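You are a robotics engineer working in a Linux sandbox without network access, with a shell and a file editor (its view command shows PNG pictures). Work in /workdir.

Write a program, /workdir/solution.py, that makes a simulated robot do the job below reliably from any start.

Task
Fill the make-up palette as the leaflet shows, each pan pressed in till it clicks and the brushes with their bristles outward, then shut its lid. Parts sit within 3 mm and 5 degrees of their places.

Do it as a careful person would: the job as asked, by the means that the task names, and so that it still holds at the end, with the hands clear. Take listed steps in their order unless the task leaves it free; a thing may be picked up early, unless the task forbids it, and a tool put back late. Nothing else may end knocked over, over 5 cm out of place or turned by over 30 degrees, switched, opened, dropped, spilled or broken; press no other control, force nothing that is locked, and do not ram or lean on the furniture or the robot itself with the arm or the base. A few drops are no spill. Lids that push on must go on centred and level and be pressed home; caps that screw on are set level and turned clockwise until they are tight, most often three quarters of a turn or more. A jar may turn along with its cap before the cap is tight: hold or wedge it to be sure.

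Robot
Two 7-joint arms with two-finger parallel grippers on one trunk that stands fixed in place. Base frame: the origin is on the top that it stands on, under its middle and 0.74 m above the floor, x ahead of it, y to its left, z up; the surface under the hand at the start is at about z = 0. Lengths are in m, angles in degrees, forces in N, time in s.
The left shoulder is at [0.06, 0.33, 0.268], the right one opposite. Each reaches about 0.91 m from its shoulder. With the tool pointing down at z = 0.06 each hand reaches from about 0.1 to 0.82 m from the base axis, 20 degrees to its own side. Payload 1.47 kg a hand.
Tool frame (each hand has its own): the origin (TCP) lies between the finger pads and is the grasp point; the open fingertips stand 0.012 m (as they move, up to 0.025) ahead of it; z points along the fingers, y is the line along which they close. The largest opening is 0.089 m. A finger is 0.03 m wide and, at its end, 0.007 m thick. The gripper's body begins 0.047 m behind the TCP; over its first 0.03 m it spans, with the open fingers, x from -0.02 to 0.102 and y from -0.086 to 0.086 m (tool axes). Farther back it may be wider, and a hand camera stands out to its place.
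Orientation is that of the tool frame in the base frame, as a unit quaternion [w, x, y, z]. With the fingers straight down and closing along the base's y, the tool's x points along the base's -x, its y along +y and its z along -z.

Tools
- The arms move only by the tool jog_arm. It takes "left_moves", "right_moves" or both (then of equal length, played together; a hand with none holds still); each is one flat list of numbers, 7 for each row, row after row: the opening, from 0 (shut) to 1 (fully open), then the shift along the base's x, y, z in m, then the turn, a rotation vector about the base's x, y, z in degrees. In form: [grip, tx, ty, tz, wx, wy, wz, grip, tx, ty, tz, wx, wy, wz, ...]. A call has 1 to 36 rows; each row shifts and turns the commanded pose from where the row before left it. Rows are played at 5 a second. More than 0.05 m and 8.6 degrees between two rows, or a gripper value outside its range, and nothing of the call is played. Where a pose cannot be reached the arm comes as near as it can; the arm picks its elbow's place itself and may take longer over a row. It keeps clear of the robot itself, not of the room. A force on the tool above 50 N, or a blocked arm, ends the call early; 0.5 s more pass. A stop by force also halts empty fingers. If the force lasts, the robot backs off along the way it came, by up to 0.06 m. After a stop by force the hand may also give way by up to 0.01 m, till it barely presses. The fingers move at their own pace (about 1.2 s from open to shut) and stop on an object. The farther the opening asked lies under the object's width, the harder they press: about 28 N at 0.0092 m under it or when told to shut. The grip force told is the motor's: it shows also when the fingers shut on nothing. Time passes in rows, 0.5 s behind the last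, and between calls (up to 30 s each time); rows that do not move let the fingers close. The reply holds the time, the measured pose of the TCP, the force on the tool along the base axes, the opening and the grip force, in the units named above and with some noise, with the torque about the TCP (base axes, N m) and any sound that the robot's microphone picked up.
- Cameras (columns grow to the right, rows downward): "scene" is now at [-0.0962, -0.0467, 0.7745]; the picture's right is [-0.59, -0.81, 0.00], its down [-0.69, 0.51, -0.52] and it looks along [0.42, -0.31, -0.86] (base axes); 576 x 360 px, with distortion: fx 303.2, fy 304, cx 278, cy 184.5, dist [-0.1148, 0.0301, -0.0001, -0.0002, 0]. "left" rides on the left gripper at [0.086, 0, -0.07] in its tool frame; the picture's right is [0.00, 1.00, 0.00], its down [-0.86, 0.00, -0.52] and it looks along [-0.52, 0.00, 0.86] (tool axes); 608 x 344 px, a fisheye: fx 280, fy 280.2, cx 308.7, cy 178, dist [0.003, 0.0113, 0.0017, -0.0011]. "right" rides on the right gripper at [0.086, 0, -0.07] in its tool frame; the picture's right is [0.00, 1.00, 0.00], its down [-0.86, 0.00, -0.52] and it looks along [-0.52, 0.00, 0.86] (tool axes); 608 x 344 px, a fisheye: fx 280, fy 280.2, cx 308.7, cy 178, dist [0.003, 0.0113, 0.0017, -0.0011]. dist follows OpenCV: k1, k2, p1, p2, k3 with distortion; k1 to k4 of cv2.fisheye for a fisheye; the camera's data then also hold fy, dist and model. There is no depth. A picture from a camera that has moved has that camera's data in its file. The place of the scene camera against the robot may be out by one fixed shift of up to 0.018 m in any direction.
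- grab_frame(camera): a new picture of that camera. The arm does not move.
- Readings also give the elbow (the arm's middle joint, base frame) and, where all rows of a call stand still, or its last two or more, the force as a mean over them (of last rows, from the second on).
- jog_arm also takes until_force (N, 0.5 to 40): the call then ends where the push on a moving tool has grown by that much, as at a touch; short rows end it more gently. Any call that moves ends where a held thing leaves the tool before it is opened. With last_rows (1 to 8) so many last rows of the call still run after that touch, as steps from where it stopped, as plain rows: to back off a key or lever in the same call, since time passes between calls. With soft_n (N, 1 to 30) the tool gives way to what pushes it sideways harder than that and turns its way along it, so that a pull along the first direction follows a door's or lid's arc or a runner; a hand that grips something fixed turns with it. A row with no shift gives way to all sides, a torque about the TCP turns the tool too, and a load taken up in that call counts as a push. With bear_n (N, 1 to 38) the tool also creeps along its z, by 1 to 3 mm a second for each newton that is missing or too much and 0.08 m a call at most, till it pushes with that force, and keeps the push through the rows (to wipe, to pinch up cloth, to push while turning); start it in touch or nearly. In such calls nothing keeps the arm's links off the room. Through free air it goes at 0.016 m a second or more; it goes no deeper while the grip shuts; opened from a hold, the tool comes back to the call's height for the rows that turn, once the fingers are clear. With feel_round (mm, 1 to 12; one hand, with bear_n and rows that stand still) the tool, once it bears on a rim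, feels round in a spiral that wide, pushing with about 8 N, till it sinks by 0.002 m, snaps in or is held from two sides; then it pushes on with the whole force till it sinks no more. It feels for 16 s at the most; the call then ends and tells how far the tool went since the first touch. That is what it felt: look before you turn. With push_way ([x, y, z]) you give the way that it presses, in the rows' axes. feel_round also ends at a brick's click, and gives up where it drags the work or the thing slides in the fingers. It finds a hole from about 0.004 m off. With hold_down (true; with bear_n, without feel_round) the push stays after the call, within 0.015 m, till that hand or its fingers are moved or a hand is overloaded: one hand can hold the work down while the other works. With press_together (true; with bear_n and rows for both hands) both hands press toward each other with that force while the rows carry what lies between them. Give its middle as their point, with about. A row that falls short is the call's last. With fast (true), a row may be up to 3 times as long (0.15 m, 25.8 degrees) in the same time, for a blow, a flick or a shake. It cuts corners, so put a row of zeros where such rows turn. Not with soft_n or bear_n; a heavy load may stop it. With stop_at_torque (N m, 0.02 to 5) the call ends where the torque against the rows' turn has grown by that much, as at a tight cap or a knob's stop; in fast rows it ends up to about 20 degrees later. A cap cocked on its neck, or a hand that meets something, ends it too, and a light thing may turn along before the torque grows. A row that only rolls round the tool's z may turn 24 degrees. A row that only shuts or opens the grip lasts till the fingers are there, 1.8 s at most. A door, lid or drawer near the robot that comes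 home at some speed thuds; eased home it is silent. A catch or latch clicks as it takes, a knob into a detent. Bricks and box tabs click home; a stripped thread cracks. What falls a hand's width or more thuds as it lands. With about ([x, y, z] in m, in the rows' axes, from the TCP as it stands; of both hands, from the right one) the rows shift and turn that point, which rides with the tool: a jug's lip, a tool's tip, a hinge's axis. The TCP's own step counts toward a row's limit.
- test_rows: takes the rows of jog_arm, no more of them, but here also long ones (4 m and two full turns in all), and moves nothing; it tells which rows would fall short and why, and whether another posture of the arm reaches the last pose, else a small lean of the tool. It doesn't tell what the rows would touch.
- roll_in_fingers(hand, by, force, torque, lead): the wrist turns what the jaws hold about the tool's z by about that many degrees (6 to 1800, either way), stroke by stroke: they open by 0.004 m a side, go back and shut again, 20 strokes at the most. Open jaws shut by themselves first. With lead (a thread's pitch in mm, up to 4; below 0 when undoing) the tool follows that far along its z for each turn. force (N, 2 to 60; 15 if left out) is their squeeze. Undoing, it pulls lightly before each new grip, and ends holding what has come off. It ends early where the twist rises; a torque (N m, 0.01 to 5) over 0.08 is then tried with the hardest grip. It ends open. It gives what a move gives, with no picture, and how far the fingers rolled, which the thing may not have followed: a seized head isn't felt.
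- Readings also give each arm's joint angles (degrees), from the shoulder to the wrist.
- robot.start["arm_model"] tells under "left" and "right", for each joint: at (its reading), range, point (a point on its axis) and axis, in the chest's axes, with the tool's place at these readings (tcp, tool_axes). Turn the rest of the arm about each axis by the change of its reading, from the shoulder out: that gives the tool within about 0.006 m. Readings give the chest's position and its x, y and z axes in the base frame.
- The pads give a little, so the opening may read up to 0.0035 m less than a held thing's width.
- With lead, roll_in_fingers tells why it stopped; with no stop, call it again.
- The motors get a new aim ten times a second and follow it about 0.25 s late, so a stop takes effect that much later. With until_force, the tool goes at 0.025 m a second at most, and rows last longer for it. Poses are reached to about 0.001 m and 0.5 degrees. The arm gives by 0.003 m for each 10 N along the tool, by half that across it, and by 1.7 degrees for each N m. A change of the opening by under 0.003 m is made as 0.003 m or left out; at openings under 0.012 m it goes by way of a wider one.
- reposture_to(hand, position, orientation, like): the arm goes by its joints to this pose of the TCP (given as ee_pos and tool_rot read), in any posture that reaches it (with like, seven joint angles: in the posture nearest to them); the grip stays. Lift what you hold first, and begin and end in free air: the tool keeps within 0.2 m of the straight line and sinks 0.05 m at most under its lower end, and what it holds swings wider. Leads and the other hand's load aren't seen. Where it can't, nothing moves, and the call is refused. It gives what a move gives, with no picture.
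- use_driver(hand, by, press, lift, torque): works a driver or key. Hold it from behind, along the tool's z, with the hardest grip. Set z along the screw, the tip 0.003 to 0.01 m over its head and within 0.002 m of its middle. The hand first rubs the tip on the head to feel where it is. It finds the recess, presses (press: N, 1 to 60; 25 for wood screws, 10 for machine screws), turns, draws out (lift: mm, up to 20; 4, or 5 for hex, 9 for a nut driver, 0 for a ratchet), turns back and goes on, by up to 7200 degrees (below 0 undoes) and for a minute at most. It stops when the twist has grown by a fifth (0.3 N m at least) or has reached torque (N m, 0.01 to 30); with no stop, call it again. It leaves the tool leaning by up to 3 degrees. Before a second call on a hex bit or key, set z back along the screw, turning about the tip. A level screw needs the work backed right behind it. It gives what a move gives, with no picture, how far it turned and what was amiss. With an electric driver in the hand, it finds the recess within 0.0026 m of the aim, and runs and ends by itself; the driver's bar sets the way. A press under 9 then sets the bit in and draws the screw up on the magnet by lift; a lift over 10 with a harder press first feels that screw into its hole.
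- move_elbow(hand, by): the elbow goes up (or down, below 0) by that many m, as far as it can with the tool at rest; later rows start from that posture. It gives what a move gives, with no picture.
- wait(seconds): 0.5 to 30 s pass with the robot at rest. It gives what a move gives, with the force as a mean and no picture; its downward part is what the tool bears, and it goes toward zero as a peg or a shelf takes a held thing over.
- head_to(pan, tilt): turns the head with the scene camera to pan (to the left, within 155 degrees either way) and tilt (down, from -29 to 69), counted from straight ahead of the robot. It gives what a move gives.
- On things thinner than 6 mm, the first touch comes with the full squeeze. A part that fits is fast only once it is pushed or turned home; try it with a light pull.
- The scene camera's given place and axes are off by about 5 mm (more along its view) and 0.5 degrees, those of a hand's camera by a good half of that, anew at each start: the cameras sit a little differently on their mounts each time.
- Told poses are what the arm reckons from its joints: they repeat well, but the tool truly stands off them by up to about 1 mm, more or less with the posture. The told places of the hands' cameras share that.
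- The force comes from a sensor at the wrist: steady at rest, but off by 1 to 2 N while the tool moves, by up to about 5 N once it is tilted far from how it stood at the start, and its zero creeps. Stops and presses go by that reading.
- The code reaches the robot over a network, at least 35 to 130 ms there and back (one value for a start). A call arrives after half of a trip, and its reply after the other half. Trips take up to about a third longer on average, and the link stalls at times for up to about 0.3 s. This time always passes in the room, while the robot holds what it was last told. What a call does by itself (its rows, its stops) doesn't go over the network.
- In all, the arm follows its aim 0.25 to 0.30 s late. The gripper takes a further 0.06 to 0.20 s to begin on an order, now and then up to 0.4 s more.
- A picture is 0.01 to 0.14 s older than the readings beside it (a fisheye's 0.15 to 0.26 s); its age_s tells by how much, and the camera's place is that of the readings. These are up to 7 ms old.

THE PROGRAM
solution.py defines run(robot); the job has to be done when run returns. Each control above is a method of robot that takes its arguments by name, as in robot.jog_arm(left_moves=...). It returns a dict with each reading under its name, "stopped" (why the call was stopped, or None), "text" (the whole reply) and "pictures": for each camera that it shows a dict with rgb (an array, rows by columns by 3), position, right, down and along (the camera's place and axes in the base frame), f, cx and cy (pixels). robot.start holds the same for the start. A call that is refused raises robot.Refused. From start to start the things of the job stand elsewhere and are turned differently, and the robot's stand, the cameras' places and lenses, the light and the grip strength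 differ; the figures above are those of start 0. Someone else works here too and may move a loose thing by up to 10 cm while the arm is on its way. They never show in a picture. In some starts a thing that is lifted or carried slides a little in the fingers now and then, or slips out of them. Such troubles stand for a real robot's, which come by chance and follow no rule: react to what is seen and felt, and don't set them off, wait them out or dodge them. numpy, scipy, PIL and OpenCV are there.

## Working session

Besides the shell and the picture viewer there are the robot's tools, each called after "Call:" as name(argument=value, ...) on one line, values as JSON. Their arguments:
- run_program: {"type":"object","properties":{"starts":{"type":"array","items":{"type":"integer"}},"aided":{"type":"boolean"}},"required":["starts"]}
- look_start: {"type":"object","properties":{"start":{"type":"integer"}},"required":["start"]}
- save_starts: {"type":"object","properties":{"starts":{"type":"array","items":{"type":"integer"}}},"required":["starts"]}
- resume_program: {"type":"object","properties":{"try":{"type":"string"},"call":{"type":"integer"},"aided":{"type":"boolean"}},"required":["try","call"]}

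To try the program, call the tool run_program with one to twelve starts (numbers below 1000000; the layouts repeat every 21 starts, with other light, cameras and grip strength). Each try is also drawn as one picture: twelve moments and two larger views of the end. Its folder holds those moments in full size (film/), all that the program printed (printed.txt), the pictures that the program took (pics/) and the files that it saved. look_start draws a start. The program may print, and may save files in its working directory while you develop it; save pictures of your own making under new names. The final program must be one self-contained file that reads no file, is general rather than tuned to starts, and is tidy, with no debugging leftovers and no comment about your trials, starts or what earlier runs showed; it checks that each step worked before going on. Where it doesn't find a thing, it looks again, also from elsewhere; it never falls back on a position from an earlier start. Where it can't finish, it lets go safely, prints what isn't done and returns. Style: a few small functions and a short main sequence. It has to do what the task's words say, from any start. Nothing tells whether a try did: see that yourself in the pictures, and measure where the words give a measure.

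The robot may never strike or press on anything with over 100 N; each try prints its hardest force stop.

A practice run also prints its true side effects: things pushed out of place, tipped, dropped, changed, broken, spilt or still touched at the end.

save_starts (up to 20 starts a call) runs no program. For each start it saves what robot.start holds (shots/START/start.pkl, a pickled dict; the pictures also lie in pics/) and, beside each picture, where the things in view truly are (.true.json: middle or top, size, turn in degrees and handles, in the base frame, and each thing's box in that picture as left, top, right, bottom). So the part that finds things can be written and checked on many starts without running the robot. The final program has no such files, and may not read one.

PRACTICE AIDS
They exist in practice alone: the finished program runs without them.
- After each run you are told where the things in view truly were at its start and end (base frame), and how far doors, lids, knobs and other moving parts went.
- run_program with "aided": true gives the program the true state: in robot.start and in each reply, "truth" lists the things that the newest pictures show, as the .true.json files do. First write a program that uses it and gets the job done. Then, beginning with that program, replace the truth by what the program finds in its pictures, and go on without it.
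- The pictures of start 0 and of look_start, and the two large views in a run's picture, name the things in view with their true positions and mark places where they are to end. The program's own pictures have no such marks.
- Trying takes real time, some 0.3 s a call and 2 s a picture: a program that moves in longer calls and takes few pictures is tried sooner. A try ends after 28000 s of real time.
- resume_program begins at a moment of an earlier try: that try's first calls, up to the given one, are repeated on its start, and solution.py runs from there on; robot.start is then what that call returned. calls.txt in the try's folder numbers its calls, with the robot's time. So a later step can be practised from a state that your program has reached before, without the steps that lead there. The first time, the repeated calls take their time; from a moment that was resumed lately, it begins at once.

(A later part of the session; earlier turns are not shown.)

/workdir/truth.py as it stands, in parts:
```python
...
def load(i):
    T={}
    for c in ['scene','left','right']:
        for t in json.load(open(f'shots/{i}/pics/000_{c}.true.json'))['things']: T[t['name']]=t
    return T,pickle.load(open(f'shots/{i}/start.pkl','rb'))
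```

```bash
cd /workdir; ls; cat kin.py; cat util.py
```

```text
carve.py
carved.pkl
carveshow.py
kin.py
kin0.py
lay.py
mont.py
ov.py
pics
runs
shots
solution.py
start0
truth.py
util.py
import numpy as np
from scipy.spatial.transform import Rotation as Rot
JOINT_ORIGIN=np.array([(0,0,.268),(0,0,0),(0,-.293,0),(.0525,0,0),(.0775,-.3425,0),(0,0,0),(.076,.097,0)])
JOINT_TWIST=Rot.from_euler('x',[[0],[-90],[90],[90],[90],[90],[-90]],degrees=True).as_matrix()
FLANGE=0.1498
BASE={'left':np.array([.06,.33,0]),'right':np.array([.06,-.33,0])}
SIGN={'left':np.array([-1,1,-1,-1,-1,1,-1.]),'right':np.array([1,1,1,-1,1,1,1.])}
OFFSET=np.array([0,0,0,180.,0,0,0])
LIMITS=np.radians([[-175,175],[-116,118],[-175,175],[-1,183],[-175,175],[-95,178],[-175,175]])
def to_q(h,r): return np.radians(SIGN[h]*np.array(r)+OFFSET)
def to_reading(h,q): return (np.degrees(q)-OFFSET)*SIGN[h]
def rot_z(a):
    c,s=np.cos(a),np.sin(a); R=np.zeros(np.shape(a)+(3,3)); R[...,0,0]=R[...,1,1]=c; R[...,1,0]=s; R[...,0,1]=-s; R[...,2,2]=1; return R
def link_frames(h,q):
    q=np.atleast_2d(q); p=np.tile(BASE[h],(len(q),1)); R=np.tile(np.eye(3),(len(q),1,1)); P,Rs=[p],[R]
    for i in range(7):
        p=p+R@JOINT_ORIGIN[i]; R=R@JOINT_TWIST[i]@rot_z(q[:,i]); P.append(p); Rs.append(R)
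    P[7]=p+FLANGE*R[:,:,2]
    return np.stack(P,1),np.stack(Rs,1)
def unit(v): return v/np.maximum(np.linalg.norm(v,axis=-1,keepdims=True),1e-12)
def wrap(a): return (a+np.pi)%(2*np.pi)-np.pi
def inverse(h,p,R,q7):
    """All postures for a TCP pose, one family for each given last-joint angle."""
    R6=R@rot_z(-q7)@JOINT_TWIST[6].T
    w=p-FLANGE*R[:,2]-R6@JOINT_ORIGIN[6]-BASE[h]-JOINT_ORIGIN[0]
    upper=np.array([.0525,0,.293]); a,b=np.hypot(.0525,.293),np.hypot(.0775,.3425)
    c=((w*w).sum(1)-a*a-b*b)/(2*a*b); ok=np.abs(c)<1
    q4=np.pi-np.arccos(np.clip(c,-1,1))-np.arctan2(.0525,.293)-np.arctan2(.0775,.3425)
    R34=JOINT_TWIST[3]@rot_z(q4); w3=upper+R34@JOINT_ORIGIN[4]; f3=R34@np.array([0,-1.,0])
    e,e3=unit(w),unit(w3); n3=np.cross(e3,[0,1.,0]); fe,fn=(f3*e3).sum(1),(f3*n3).sum(1)
    z6=R6[:,:,2]; ze=(z6*e).sum(1); m=z6-ze[:,None]*e; mn=np.linalg.norm(m,axis=1); m=unit(m)
    c=-fe*ze/(fn*mn+1e-12); ok&=np.abs(c)<1; c=np.clip(c,-1,1); out=[]
    for side in(1,-1):
        n=c[:,None]*m+side*np.sqrt(1-c*c)[:,None]*np.cross(e,m)
        R3=np.stack([e,n,np.cross(e,n)],2)@np.stack([e3,n3,np.cross(e3,n3)],1)
        M=np.swapaxes(R3@R34@JOINT_TWIST[4],1,2)@R6
        q5=np.arctan2(M[:,0,2],-M[:,1,2]); q6=np.arctan2(M[:,2,0],M[:,2,1])
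        q1=np.arctan2(R3[:,1,2],R3[:,0,2]); q2=np.arccos(np.clip(R3[:,2,2],-1,1)); q3=np.arctan2(R3[:,2,1],-R3[:,2,0])
        for flip in(0,1):
            q=np.stack([wrap(q1+flip*np.pi),q2*(1-2*flip),wrap(q3+flip*np.pi),q4,q5,q6,q7],1)
            out.append(q[ok&((q>LIMITS[:,0])&(q<LIMITS[:,1])).all(1)])
    return np.concatenate(out)
# link, from, to, radius
CAPS=[(0,(0,0,.0),(0,0,.16),.056),
(1,(0,0,-.10),(0,0,-.02),.058),(1,(0,-.01,0),(0,.04,0),.06),
(2,(0,0,.04),(0,0,.075),.056),(2,(0,0,.075),(0,-.10,.065),.05),(2,(0,-.10,.06),(0,-.17,0),.052),
(3,(0,0,-.11),(.03,0,-.04),.052),(3,(.0525,.0,0),(.0525,-.03,0),.054),
(4,(0,0,.03),(0,0,.065),.052),(4,(0,0,.065),(.0775,-.06,.06),.048),(4,(.0775,-.06,.06),(.0775,-.15,0),.048),
(5,(0,0,-.18),(0,.0,-.12),.045),(5,(0,0,-.12),(0,.06,-.05),.04),(5,(0,.06,-.05),(0,.06,0),.04),
(6,(0,0,-.02),(0,0,.02),.044),(6,(0,0,0),(.076,.0,0),.044),(6,(.076,-.0,0),(.076,.08,0),.044)]
def spheres(caps,step=.03):
    out=[]
    for l,a,b,r in caps:
        n=int(np.ceil(np.linalg.norm(np.subtract(a,b))/step))+1
        out+=[(l,*c,r) for c in np.linspace(a,b,n)]
    return np.array(out)
import numpy as np, cv2, time, pickle
from scipy.spatial.transform import Rotation as Rot
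def quat2R(q): return Rot.from_quat([q[1],q[2],q[3],q[0]]).as_matrix()
def Rdown(yaw=0,pitch=0):
    # yaw: degrees about base z; pitch: about tool y
    return Rot.from_euler('z',yaw,degrees=True).as_matrix()@np.diag([-1.,1,-1])@Rot.from_euler('y',pitch,degrees=True).as_matrix()
class Arm:
    def __init__(s,robot): s.r=robot; s.last=robot.start; s.grip={'left':1.,'right':1.}; s.n=0
    def pose(s,h): return np.array(s.last[h+'_ee_pos']),quat2R(s.last[h+'_tool_rot'])
    def move(s,h,p,R=None,grip=None,step=0.045,**kw):
        p0,R0=s.pose(h)
        if R is None: R=R0
        if grip is not None: s.grip[h]=grip
        d=np.array(p)-p0; w=np.degrees(Rot.from_matrix(R@R0.T).as_rotvec())
        n=max(1,int(np.ceil(max(np.linalg.norm(d)/step,np.linalg.norm(w)/8))))
        k=n
        while k>0:
            m=min(k,36); k-=m
            s.last=getattr(s.r,'jog_arm')(**{h+'_moves':[float(x) for x in [s.grip[h],*(d/n),*(w/n)]]*m},**kw)
        return s.last
    def shot(s,cam,name=None):
        r=s.r.grab_frame(camera=cam); p=r['pictures'][cam]
        if name:
            pickle.dump((p,{k:v for k,v in s.last.items() if k!='pictures'},r.get('truth')),open(name+'.pkl','wb')); cv2.imwrite(name+'.png',p['rgb'][...,::-1])
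        return p
def project(c,P):
    P=np.asarray(P,float); d=P-np.array(c['position'])
    x,y,z=d@np.array(c['right']),d@np.array(c['down']),d@np.array(c['along'])
    k=c['dist']
    if c['model']=='fisheye':
        r=np.hypot(x,y); t=np.arctan2(r,z); t2=t*t
        s=t*(1+t2*(k[0]+t2*(k[1]+t2*(k[2]+t2*k[3]))))/np.maximum(r,1e-9); u,v=x*s,y*s
    else:
        x,y=x/z,y/z; r2=x*x+y*y; g=1+r2*(k[0]+r2*(k[1]+r2*k[4]))
        u=x*g+2*k[2]*x*y+k[3]*(r2+2*x*x); v=y*g+k[2]*(r2+2*y*y)+2*k[3]*x*y
    return np.stack([c['cx']+c['f']*u,c['cy']+c['fy']*v],-1)
def plane_view(c,o,u,v,w,h,res):
    a,b=np.meshgrid((np.arange(int(w/res))+.5)*res-w/2,(np.arange(int(h/res))+.5)*res-h/2)
    m=project(c,np.array(o)+a[...,None]*np.array(u)+b[...,None]*np.array(v)).astype(np.float32)
    return cv2.remap(c['rgb'],m[...,0],m[...,1],cv2.INTER_CUBIC)
def brief(r,h):
    extra={k:v for k,v in r.items() if not k.startswith(('left_','right_','chest','head','text','truth','pictures','clock','right joints','left joints')) and v is not None}
    return f"t={r['clock']} p={r[h+'_ee_pos']} F={r[h+'_force']} M={r[h+'_moment']} w={r[h+'_width']} gf={r[h+'_gripper_force']} {extra}"
def jog(a,h,rows,**kw):
    a.last=a.r.jog_arm(**{h+'_moves':[float(x) for r in rows for x in r]},**kw); a.grip[h]=rows[-1][0]; return a.last
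def go(a,h,p,R=None,grip=None):
    a.move(h,p,R,grip); e1=np.array(p)-a.pose(h)[0]; a.move(h,p,R); e2=np.array(p)-a.pose(h)[0]
    if VERB: print('  go',np.round(e1*1e3,1),np.round(e2*1e3,1))
VERB=True
def tr(a,name):
    return [t for t in a.r.grab_frame(camera='right')['truth'] if t['name'].startswith(name)][0]
def rep(a,h,q,tag=''):
    P,R=link_frames(h,q); x,y,z,w=Rot.from_matrix(R[0,7]).as_quat(); t0=a.last['clock']; t=time.time(); q0=to_q(h,a.last[h+'_joint angles'])
    try: a.last=a.r.reposture_to(hand=h,position=P[0,7].tolist(),orientation=[w,x,y,z],like=to_reading(h,q).tolist())
    except a.r.Refused as e: print(tag,'refused',e); return False
    print(tag,'q',np.round(np.degrees(q)).astype(int),'dq',np.round(np.degrees(abs(q-q0).max())),'T',round(a.last['clock']-t0,1),'real',round(time.time()-t,1),'err',np.round(np.array(a.last[h+'_joint angles'])-to_reading(h,q),1),np.round((a.pose(h)[0]-P[0,7])*1e3,1),a.last['stopped'])
    return True
def near(a,h,p,R):
    Q=inverse(h,np.array(p,float),R,np.radians(np.arange(-170,171,1.)))
    return Q[np.argmin((abs(Q-to_q(h,a.last[h+'_joint angles']))*[1,1,1,1,.5,.5,.1]).sum(1))]
```

```bash
cd /workdir; cat truth.py lay.py mont.py; ls runs; cat runs/010_start1/printed.txt | head -60; cat runs/010_start1/calls.txt; sed -n '/^def run/,$p' solution.py
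```

```text
import json,pickle,numpy as np
def load(i):
    T={}
    for c in ['scene','left','right']:
        for t in json.load(open(f'shots/{i}/pics/000_{c}.true.json'))['things']: T[t['name']]=t
    return T,pickle.load(open(f'shots/{i}/start.pkl','rb'))
import sys; sys.path.insert(0,'/workdir')
from truth import *
import cv2
ims=[]
S=520
for i in range(20):
    T,d=load(i)
    im=np.full((400,600,3),255,np.uint8)
    P=lambda x,y:(int(220-y*S*0.9),int(370-x*S*0.9))
    def rect(c,s,yaw,col,fill=-1):
        a=np.radians(yaw);u=np.array([np.cos(a),np.sin(a)]);v=np.array([-u[1],u[0]])
        pts=[np.array(c[:2])+u*s[0]/2*p+v*s[1]/2*q for p,q in[(1,1),(1,-1),(-1,-1),(-1,1)]]
        cv2.fillPoly(im,[np.array([P(*p) for p in pts])],col)
        return u,v
    for y in(0.33,-0.33): cv2.circle(im,P(0.06,y),int(0.063*S*.9),(150,150,150),-1)
    cv2.circle(im,P(0,0),int(0.05*S*.9),(90,90,90),-1)
    for n,t in T.items():
        if 'lid' in n or 'size' not in t: continue
        u,v=rect(t['centre'],t['size'],t.get('yaw',0),(0,0,0) if 'pal' in n else (0,0,255) if 'blush' in n else (200,100,0))
        if 'pal' in n:
            c=np.array(t['centre'][:2]);cv2.line(im,P(*(c+v*.19+u*.12)),P(*(c+v*.19-u*.12)),(0,200,0),2)
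        else: cv2.putText(im,n[:4],P(t['centre'][0]+.02,t['centre'][1]),0,.4,(0,0,0))
    cv2.putText(im,str(i),(5,105),0,1,(0,0,0));cv2.rectangle(im,(0,80),(599,399),(0,0,0))
    ims.append(im[80:])
cv2.imwrite('/workdir/pics/lay.png',np.vstack([np.hstack(ims[k*4:k*4+4]) for k in range(5)]))
import sys,cv2,numpy as np
# mont.py out cols scale files...
out,cols,sc=sys.argv[1],int(sys.argv[2]),float(sys.argv[3])
ims=[]
for f in sys.argv[4:]:
    im=cv2.imread(f); im=cv2.resize(im,None,fx=sc,fy=sc,interpolation=cv2.INTER_CUBIC if sc>1 else cv2.INTER_AREA)
    cv2.putText(im,f.split('/')[-1][:-4],(4,14),0,.5,(0,255,255),1); ims.append(im)
H=max(i.shape[0] for i in ims);W=max(i.shape[1] for i in ims)
ims=[cv2.copyMakeBorder(i,0,H-i.shape[0],0,W-i.shape[1],cv2.BORDER_CONSTANT) for i in ims]
while len(ims)%cols: ims.append(np.zeros_like(ims[0]))
cv2.imwrite(out,np.vstack([np.hstack(ims[k:k+cols]) for k in range(0,len(ims),cols)]))
002_start1
003_start1
004_start1
005_start17
006_start17
007_start17
008_start17
009_start1
010_start1
 q [  20  -30    0   90    0  120 -152] dq 46.0 T 2.2 real 2.5 err [  7.1   8.4  -4.9  17.2  -0.9 -25.8  -1.7] [ 111.3   48.1 -122.9] stopped (right hand): the arm was blocked; the commanded pose is now the measured one
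Traceback (most recent call last):
  File "solution.py", line 138, in run
    r=jog(a,h,rows); print(ang,b(r)); shot(a,'scene','s%d'%ang); print(T(a,'make')); cur=ang
  File "solution.py", line 101, in jog
    a.last=a.r.jog_arm(**{h+'_moves':[float(x) for r in rows for x in r]},**kw); a.grip[h]=rows[-1][0]; return a.last
           ~~~~~~~~~~~^^^^^^^^^^^^^^^^^^^^^^^^^^^^^^^^^^^^^^^^^^^^^^^^^^^^^^^^^
Refused: row 1 steps farther than a row can; nothing moved
1 2.2 s reposture_to
2 4.0 s jog_arm
3 5.9 s jog_arm
4 6.0 s grab_frame
5 6.9 s jog_arm
def run(robot):
    global VERB; VERB=False
    a=Arm(robot); h='left'
    rep(a,'right',np.radians([20,-30,0,90,0,120,-152]))
    P=np.array([0.278,-0.069,0]); ya=-108; an=np.radians(ya);u=np.array([np.cos(an),np.sin(an),0]);v=np.array([-u[1],u[0],0]); Z=np.array([0,0,1.])
    a.move(h,[.35,.1,.3],Rdown(0),0); R=Rdown(-18)
    def edge(ang,r=.136,n=.011):
        t=np.radians(ang); return P+u*.06+v*(.07-r*np.cos(t)+n*np.sin(t))+Z*(.013+r*np.sin(t)+n*np.cos(t))
    def tcp(ang,off=0): return edge(ang)+v*(.016+off)+Z*(.025-.018)
    a.move(h,tcp(140,.012)+Z*.08,R); shot(a,h,'a0'); a.move(h,tcp(140,.012),R)
    cur=140
    for ang in (125,110,100,90,80):
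        p=a.pose(h)[0]; rows=[]
        for t in np.arange(cur,ang-.1,-2.5): q=tcp(t); rows.append([0,*(q-p),0,0,0]); p=q
        r=jog(a,h,rows); print(ang,b(r)); shot(a,'scene','s%d'%ang); print(T(a,'make')); cur=ang
        a.move(h,tcp(ang,.015)); robot.wait(seconds=2); shot(a,h,'h%d'%ang); print('  off',T(a,'make'))
    for ang in (60,40,20,5):
        p=a.pose(h)[0]; rows=[]
        for t in np.arange(cur,ang-.1,-2.5):
            q=edge(t,.115)+v*.016+Z*.025; rows.append([0,*(q-p),0,0,0]); p=q
        r=jog(a,h,rows,until_force=10); print(ang,b(r)); shot(a,'scene','s%d'%ang); print(T(a,'make')); cur=ang
        a.move(h,p+Z*.02); robot.wait(seconds=2); shot(a,h,'h%d'%ang); print('  off',T(a,'make'))
    a.move(h,P-v*.05+Z*.07)
    r=jog(a,h,[[0,0,0,-0.002,0,0,0]]*20,until_force=2); print('touch',b(r))
    for k in range(10):
        r=jog(a,h,[[0,0,0,-0.0015,0,0,0]]); print('press',b(r))
        if r[h+'_force'][2]>20: break
    a.move(h,P+Z*.15); shot(a,h,'end'); print(T(a,'make'))
```

```bash
cd /workdir; python3 lay.py; ls runs/010_start1 runs/010_start1/*; python3 - <<'E'
from truth import *
T,d=load(1)
for k,v in T.items(): print(v)
print(d.keys())
print(d['text'][:1500])
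E
```

```text
runs/010_start1/a0.pkl
runs/010_start1/a0.png
runs/010_start1/calls.txt
runs/010_start1/film.png
runs/010_start1/printed.txt
runs/010_start1/solution.py

runs/010_start1:
a0.pkl
a0.png
calls.txt
film
film.png
pics
printed.txt
solution.py

runs/010_start1/film:
00_0s.png
01_0s.png
02_0s.png
03_6s.png
04_6s.png
05_6s.png
06_6s.png
07_6s.png
08_6s.png
09_7s.png
10_7s.png
11_7s.png

runs/010_start1/pics:
000_left.json
000_left.png
000_right.json
000_right.png
000_scene.json
000_scene.png
005_left.json
005_left.png
{'name': 'make-up palette', 'centre': [0.278, -0.069, 0.007], 'size': [0.244, 0.136, 0.013], 'yaw': -108.0, 'tilt': 0, 'foot_top_z': [0.0, 0.013], 'box': [275, -96, 508, 78]}
{'name': 'pink eye brush', 'centre': [0.233, 0.129, 0.005], 'size': [0.1, 0.01, 0.01], 'yaw': 169.0, 'tilt': 0, 'foot_top_z': [0.0, 0.01], 'box': [481, -62, 550, 27]}
{'name': 'white eye brush', 'centre': [0.273, -0.375, 0.005], 'size': [0.1, 0.01, 0.01], 'yaw': 6.0, 'tilt': 0, 'foot_top_z': [0.0, 0.01], 'box': [124, -49, 180, 35]}
{'name': 'champagne eye shadow pan', 'centre': [0.173, -0.247, 0.006], 'size': [0.03, 0.03, 0.012], 'yaw': -168.0, 'tilt': 0, 'foot_top_z': [0.0, 0.012], 'box': [224, -108, 262, -77]}
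{'name': 'gilt eye shadow pan', 'centre': [0.221, 0.218, 0.006], 'size': [0.03, 0.03, 0.012], 'yaw': -13.0, 'tilt': 0, 'foot_top_z': [0.0, 0.012], 'box': [539, -28, 575, 12]}
{'name': 'copper eye shadow pan', 'centre': [0.442, -0.268, 0.006], 'size': [0.03, 0.03, 0.012], 'yaw': -40.0, 'tilt': 0, 'foot_top_z': [0.0, 0.012], 'box': [220, 88, 252, 120]}
{'name': 'cocoa eye shadow pan', 'centre': [0.049, 0.195, 0.006], 'size': [0.03, 0.03, 0.012], 'yaw': -109.0, 'tilt': 0, 'foot_top_z': [0.0, 0.012]}
{'name': 'plum eye shadow pan', 'centre': [0.3, 0.231, 0.006], 'size': [0.03, 0.03, 0.012], 'yaw': -43.0, 'tilt': 0, 'foot_top_z': [0.0, 0.012], 'box': [543, 22, 570, 58]}
{'name': 'frost eye shadow pan', 'centre': [0.042, -0.244, 0.006], 'size': [0.03, 0.03, 0.012], 'yaw': 26.0, 'tilt': 0, 'foot_top_z': [0.0, 0.012]}
{'name': 'slate eye shadow pan', 'centre': [0.402, 0.13, 0.006], 'size': [0.03, 0.03, 0.012], 'yaw': 61.0, 'tilt': 0, 'foot_top_z': [0.0, 0.012], 'box': [489, 75, 517, 106]}
{'name': 'moss eye shadow pan', 'centre': [0.388, -0.241, 0.006], 'size': [0.03, 0.03, 0.012], 'yaw': -4.0, 'tilt': 0, 'foot_top_z': [0.0, 0.012], 'box': [240, 52, 265, 78]}
{'name': 'lagoon eye shadow pan', 'centre': [0.319, -0.449, 0.006], 'size': [0.03, 0.03, 0.012], 'yaw': 176.0, 'tilt': 0, 'foot_top_z': [0.0, 0.012], 'box': [99, 20, 129, 50]}
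{'name': 'navy eye shadow pan', 'centre': [0.114, 0.171, 0.006], 'size': [0.03, 0.03, 0.012], 'yaw': 15.0, 'tilt': 0, 'foot_top_z': [0.0, 0.012], 'box': [514, -103, 563, -55]}
{'name': 'petal blush pan', 'centre': [0.278, -0.258, 0.006], 'size': [0.042, 0.042, 0.012], 'yaw': 158.0, 'tilt': 0, 'foot_top_z': [0.0, 0.012], 'box': [216, -35, 255, 1]}
{'name': 'poppy blush pan', 'centre': [0.089, -0.035, 0.006], 'size': [0.042, 0.042, 0.012], 'yaw': -8.0, 'tilt': 0, 'foot_top_z': [0.0, 0.012], 'box': [396, -140, 437, -119]}
{'name': 'header card', 'centre': [0.401, 0.375, 0.104], 'size': [0.17, 0.003, 0.2], 'yaw': -90.0, 'tilt': 1, 'foot_top_z': [0.004, 0.204], 'box': [573, 105, 632, 141]}
dict_keys(['stopped', 'text', 'clock', 'left_ee_pos', 'left_tool_rot', 'left_force', 'left_moment', 'left_width', 'left_gripper_force', 'left_joint angles', 'left_elbow', 'right_ee_pos', 'right_tool_rot', 'right_force', 'right_moment', 'right_width', 'right_gripper_force', 'right_joint angles', 'right_elbow', 'chest position', 'chest axes', 'head pan, tilt', 'pictures', 'arm_model'])
clock: 0.0
left_ee_pos: [0.4735, 0.2423, 0.2408]
left_tool_rot: [0.0, 0.0, 1.0, 0.0]
left_force: [0.0, 0.0, 0.0]
left_moment: [0.0, 0.0, 0.0]
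left_width: 0.0887
left_gripper_force: 0.1
left_joint angles: [62.9, -14.1, -47.3, 124.6, -11.3, 65.4, -158.8]
left_elbow: [0.0778, 0.38, 0.5611]
right_ee_pos: [0.4306, -0.1692, 0.2981]
right_tool_rot: [-0.001, 0.0, 1.0, 0.0]
right_force: [0.0, 0.0, 0.0]
right_moment: [0.0, 0.0, 0.0]
right_width: 0.0887
right_gripper_force: 0.1
right_joint angles: [43.0, -15.2, -17.3, 120.4, -4.6, 74.2, -152.4]
right_elbow: [0.0503, -0.3611, 0.5639]
chest position: [-0.0001, 0.0, 0.268]
chest axes: [[1.0, 0.0, 0.0], [0.0, 1.0, 0.0], [0.0, 0.0, 1.0]]
head pan, tilt: [-0.9, 68.2]
```

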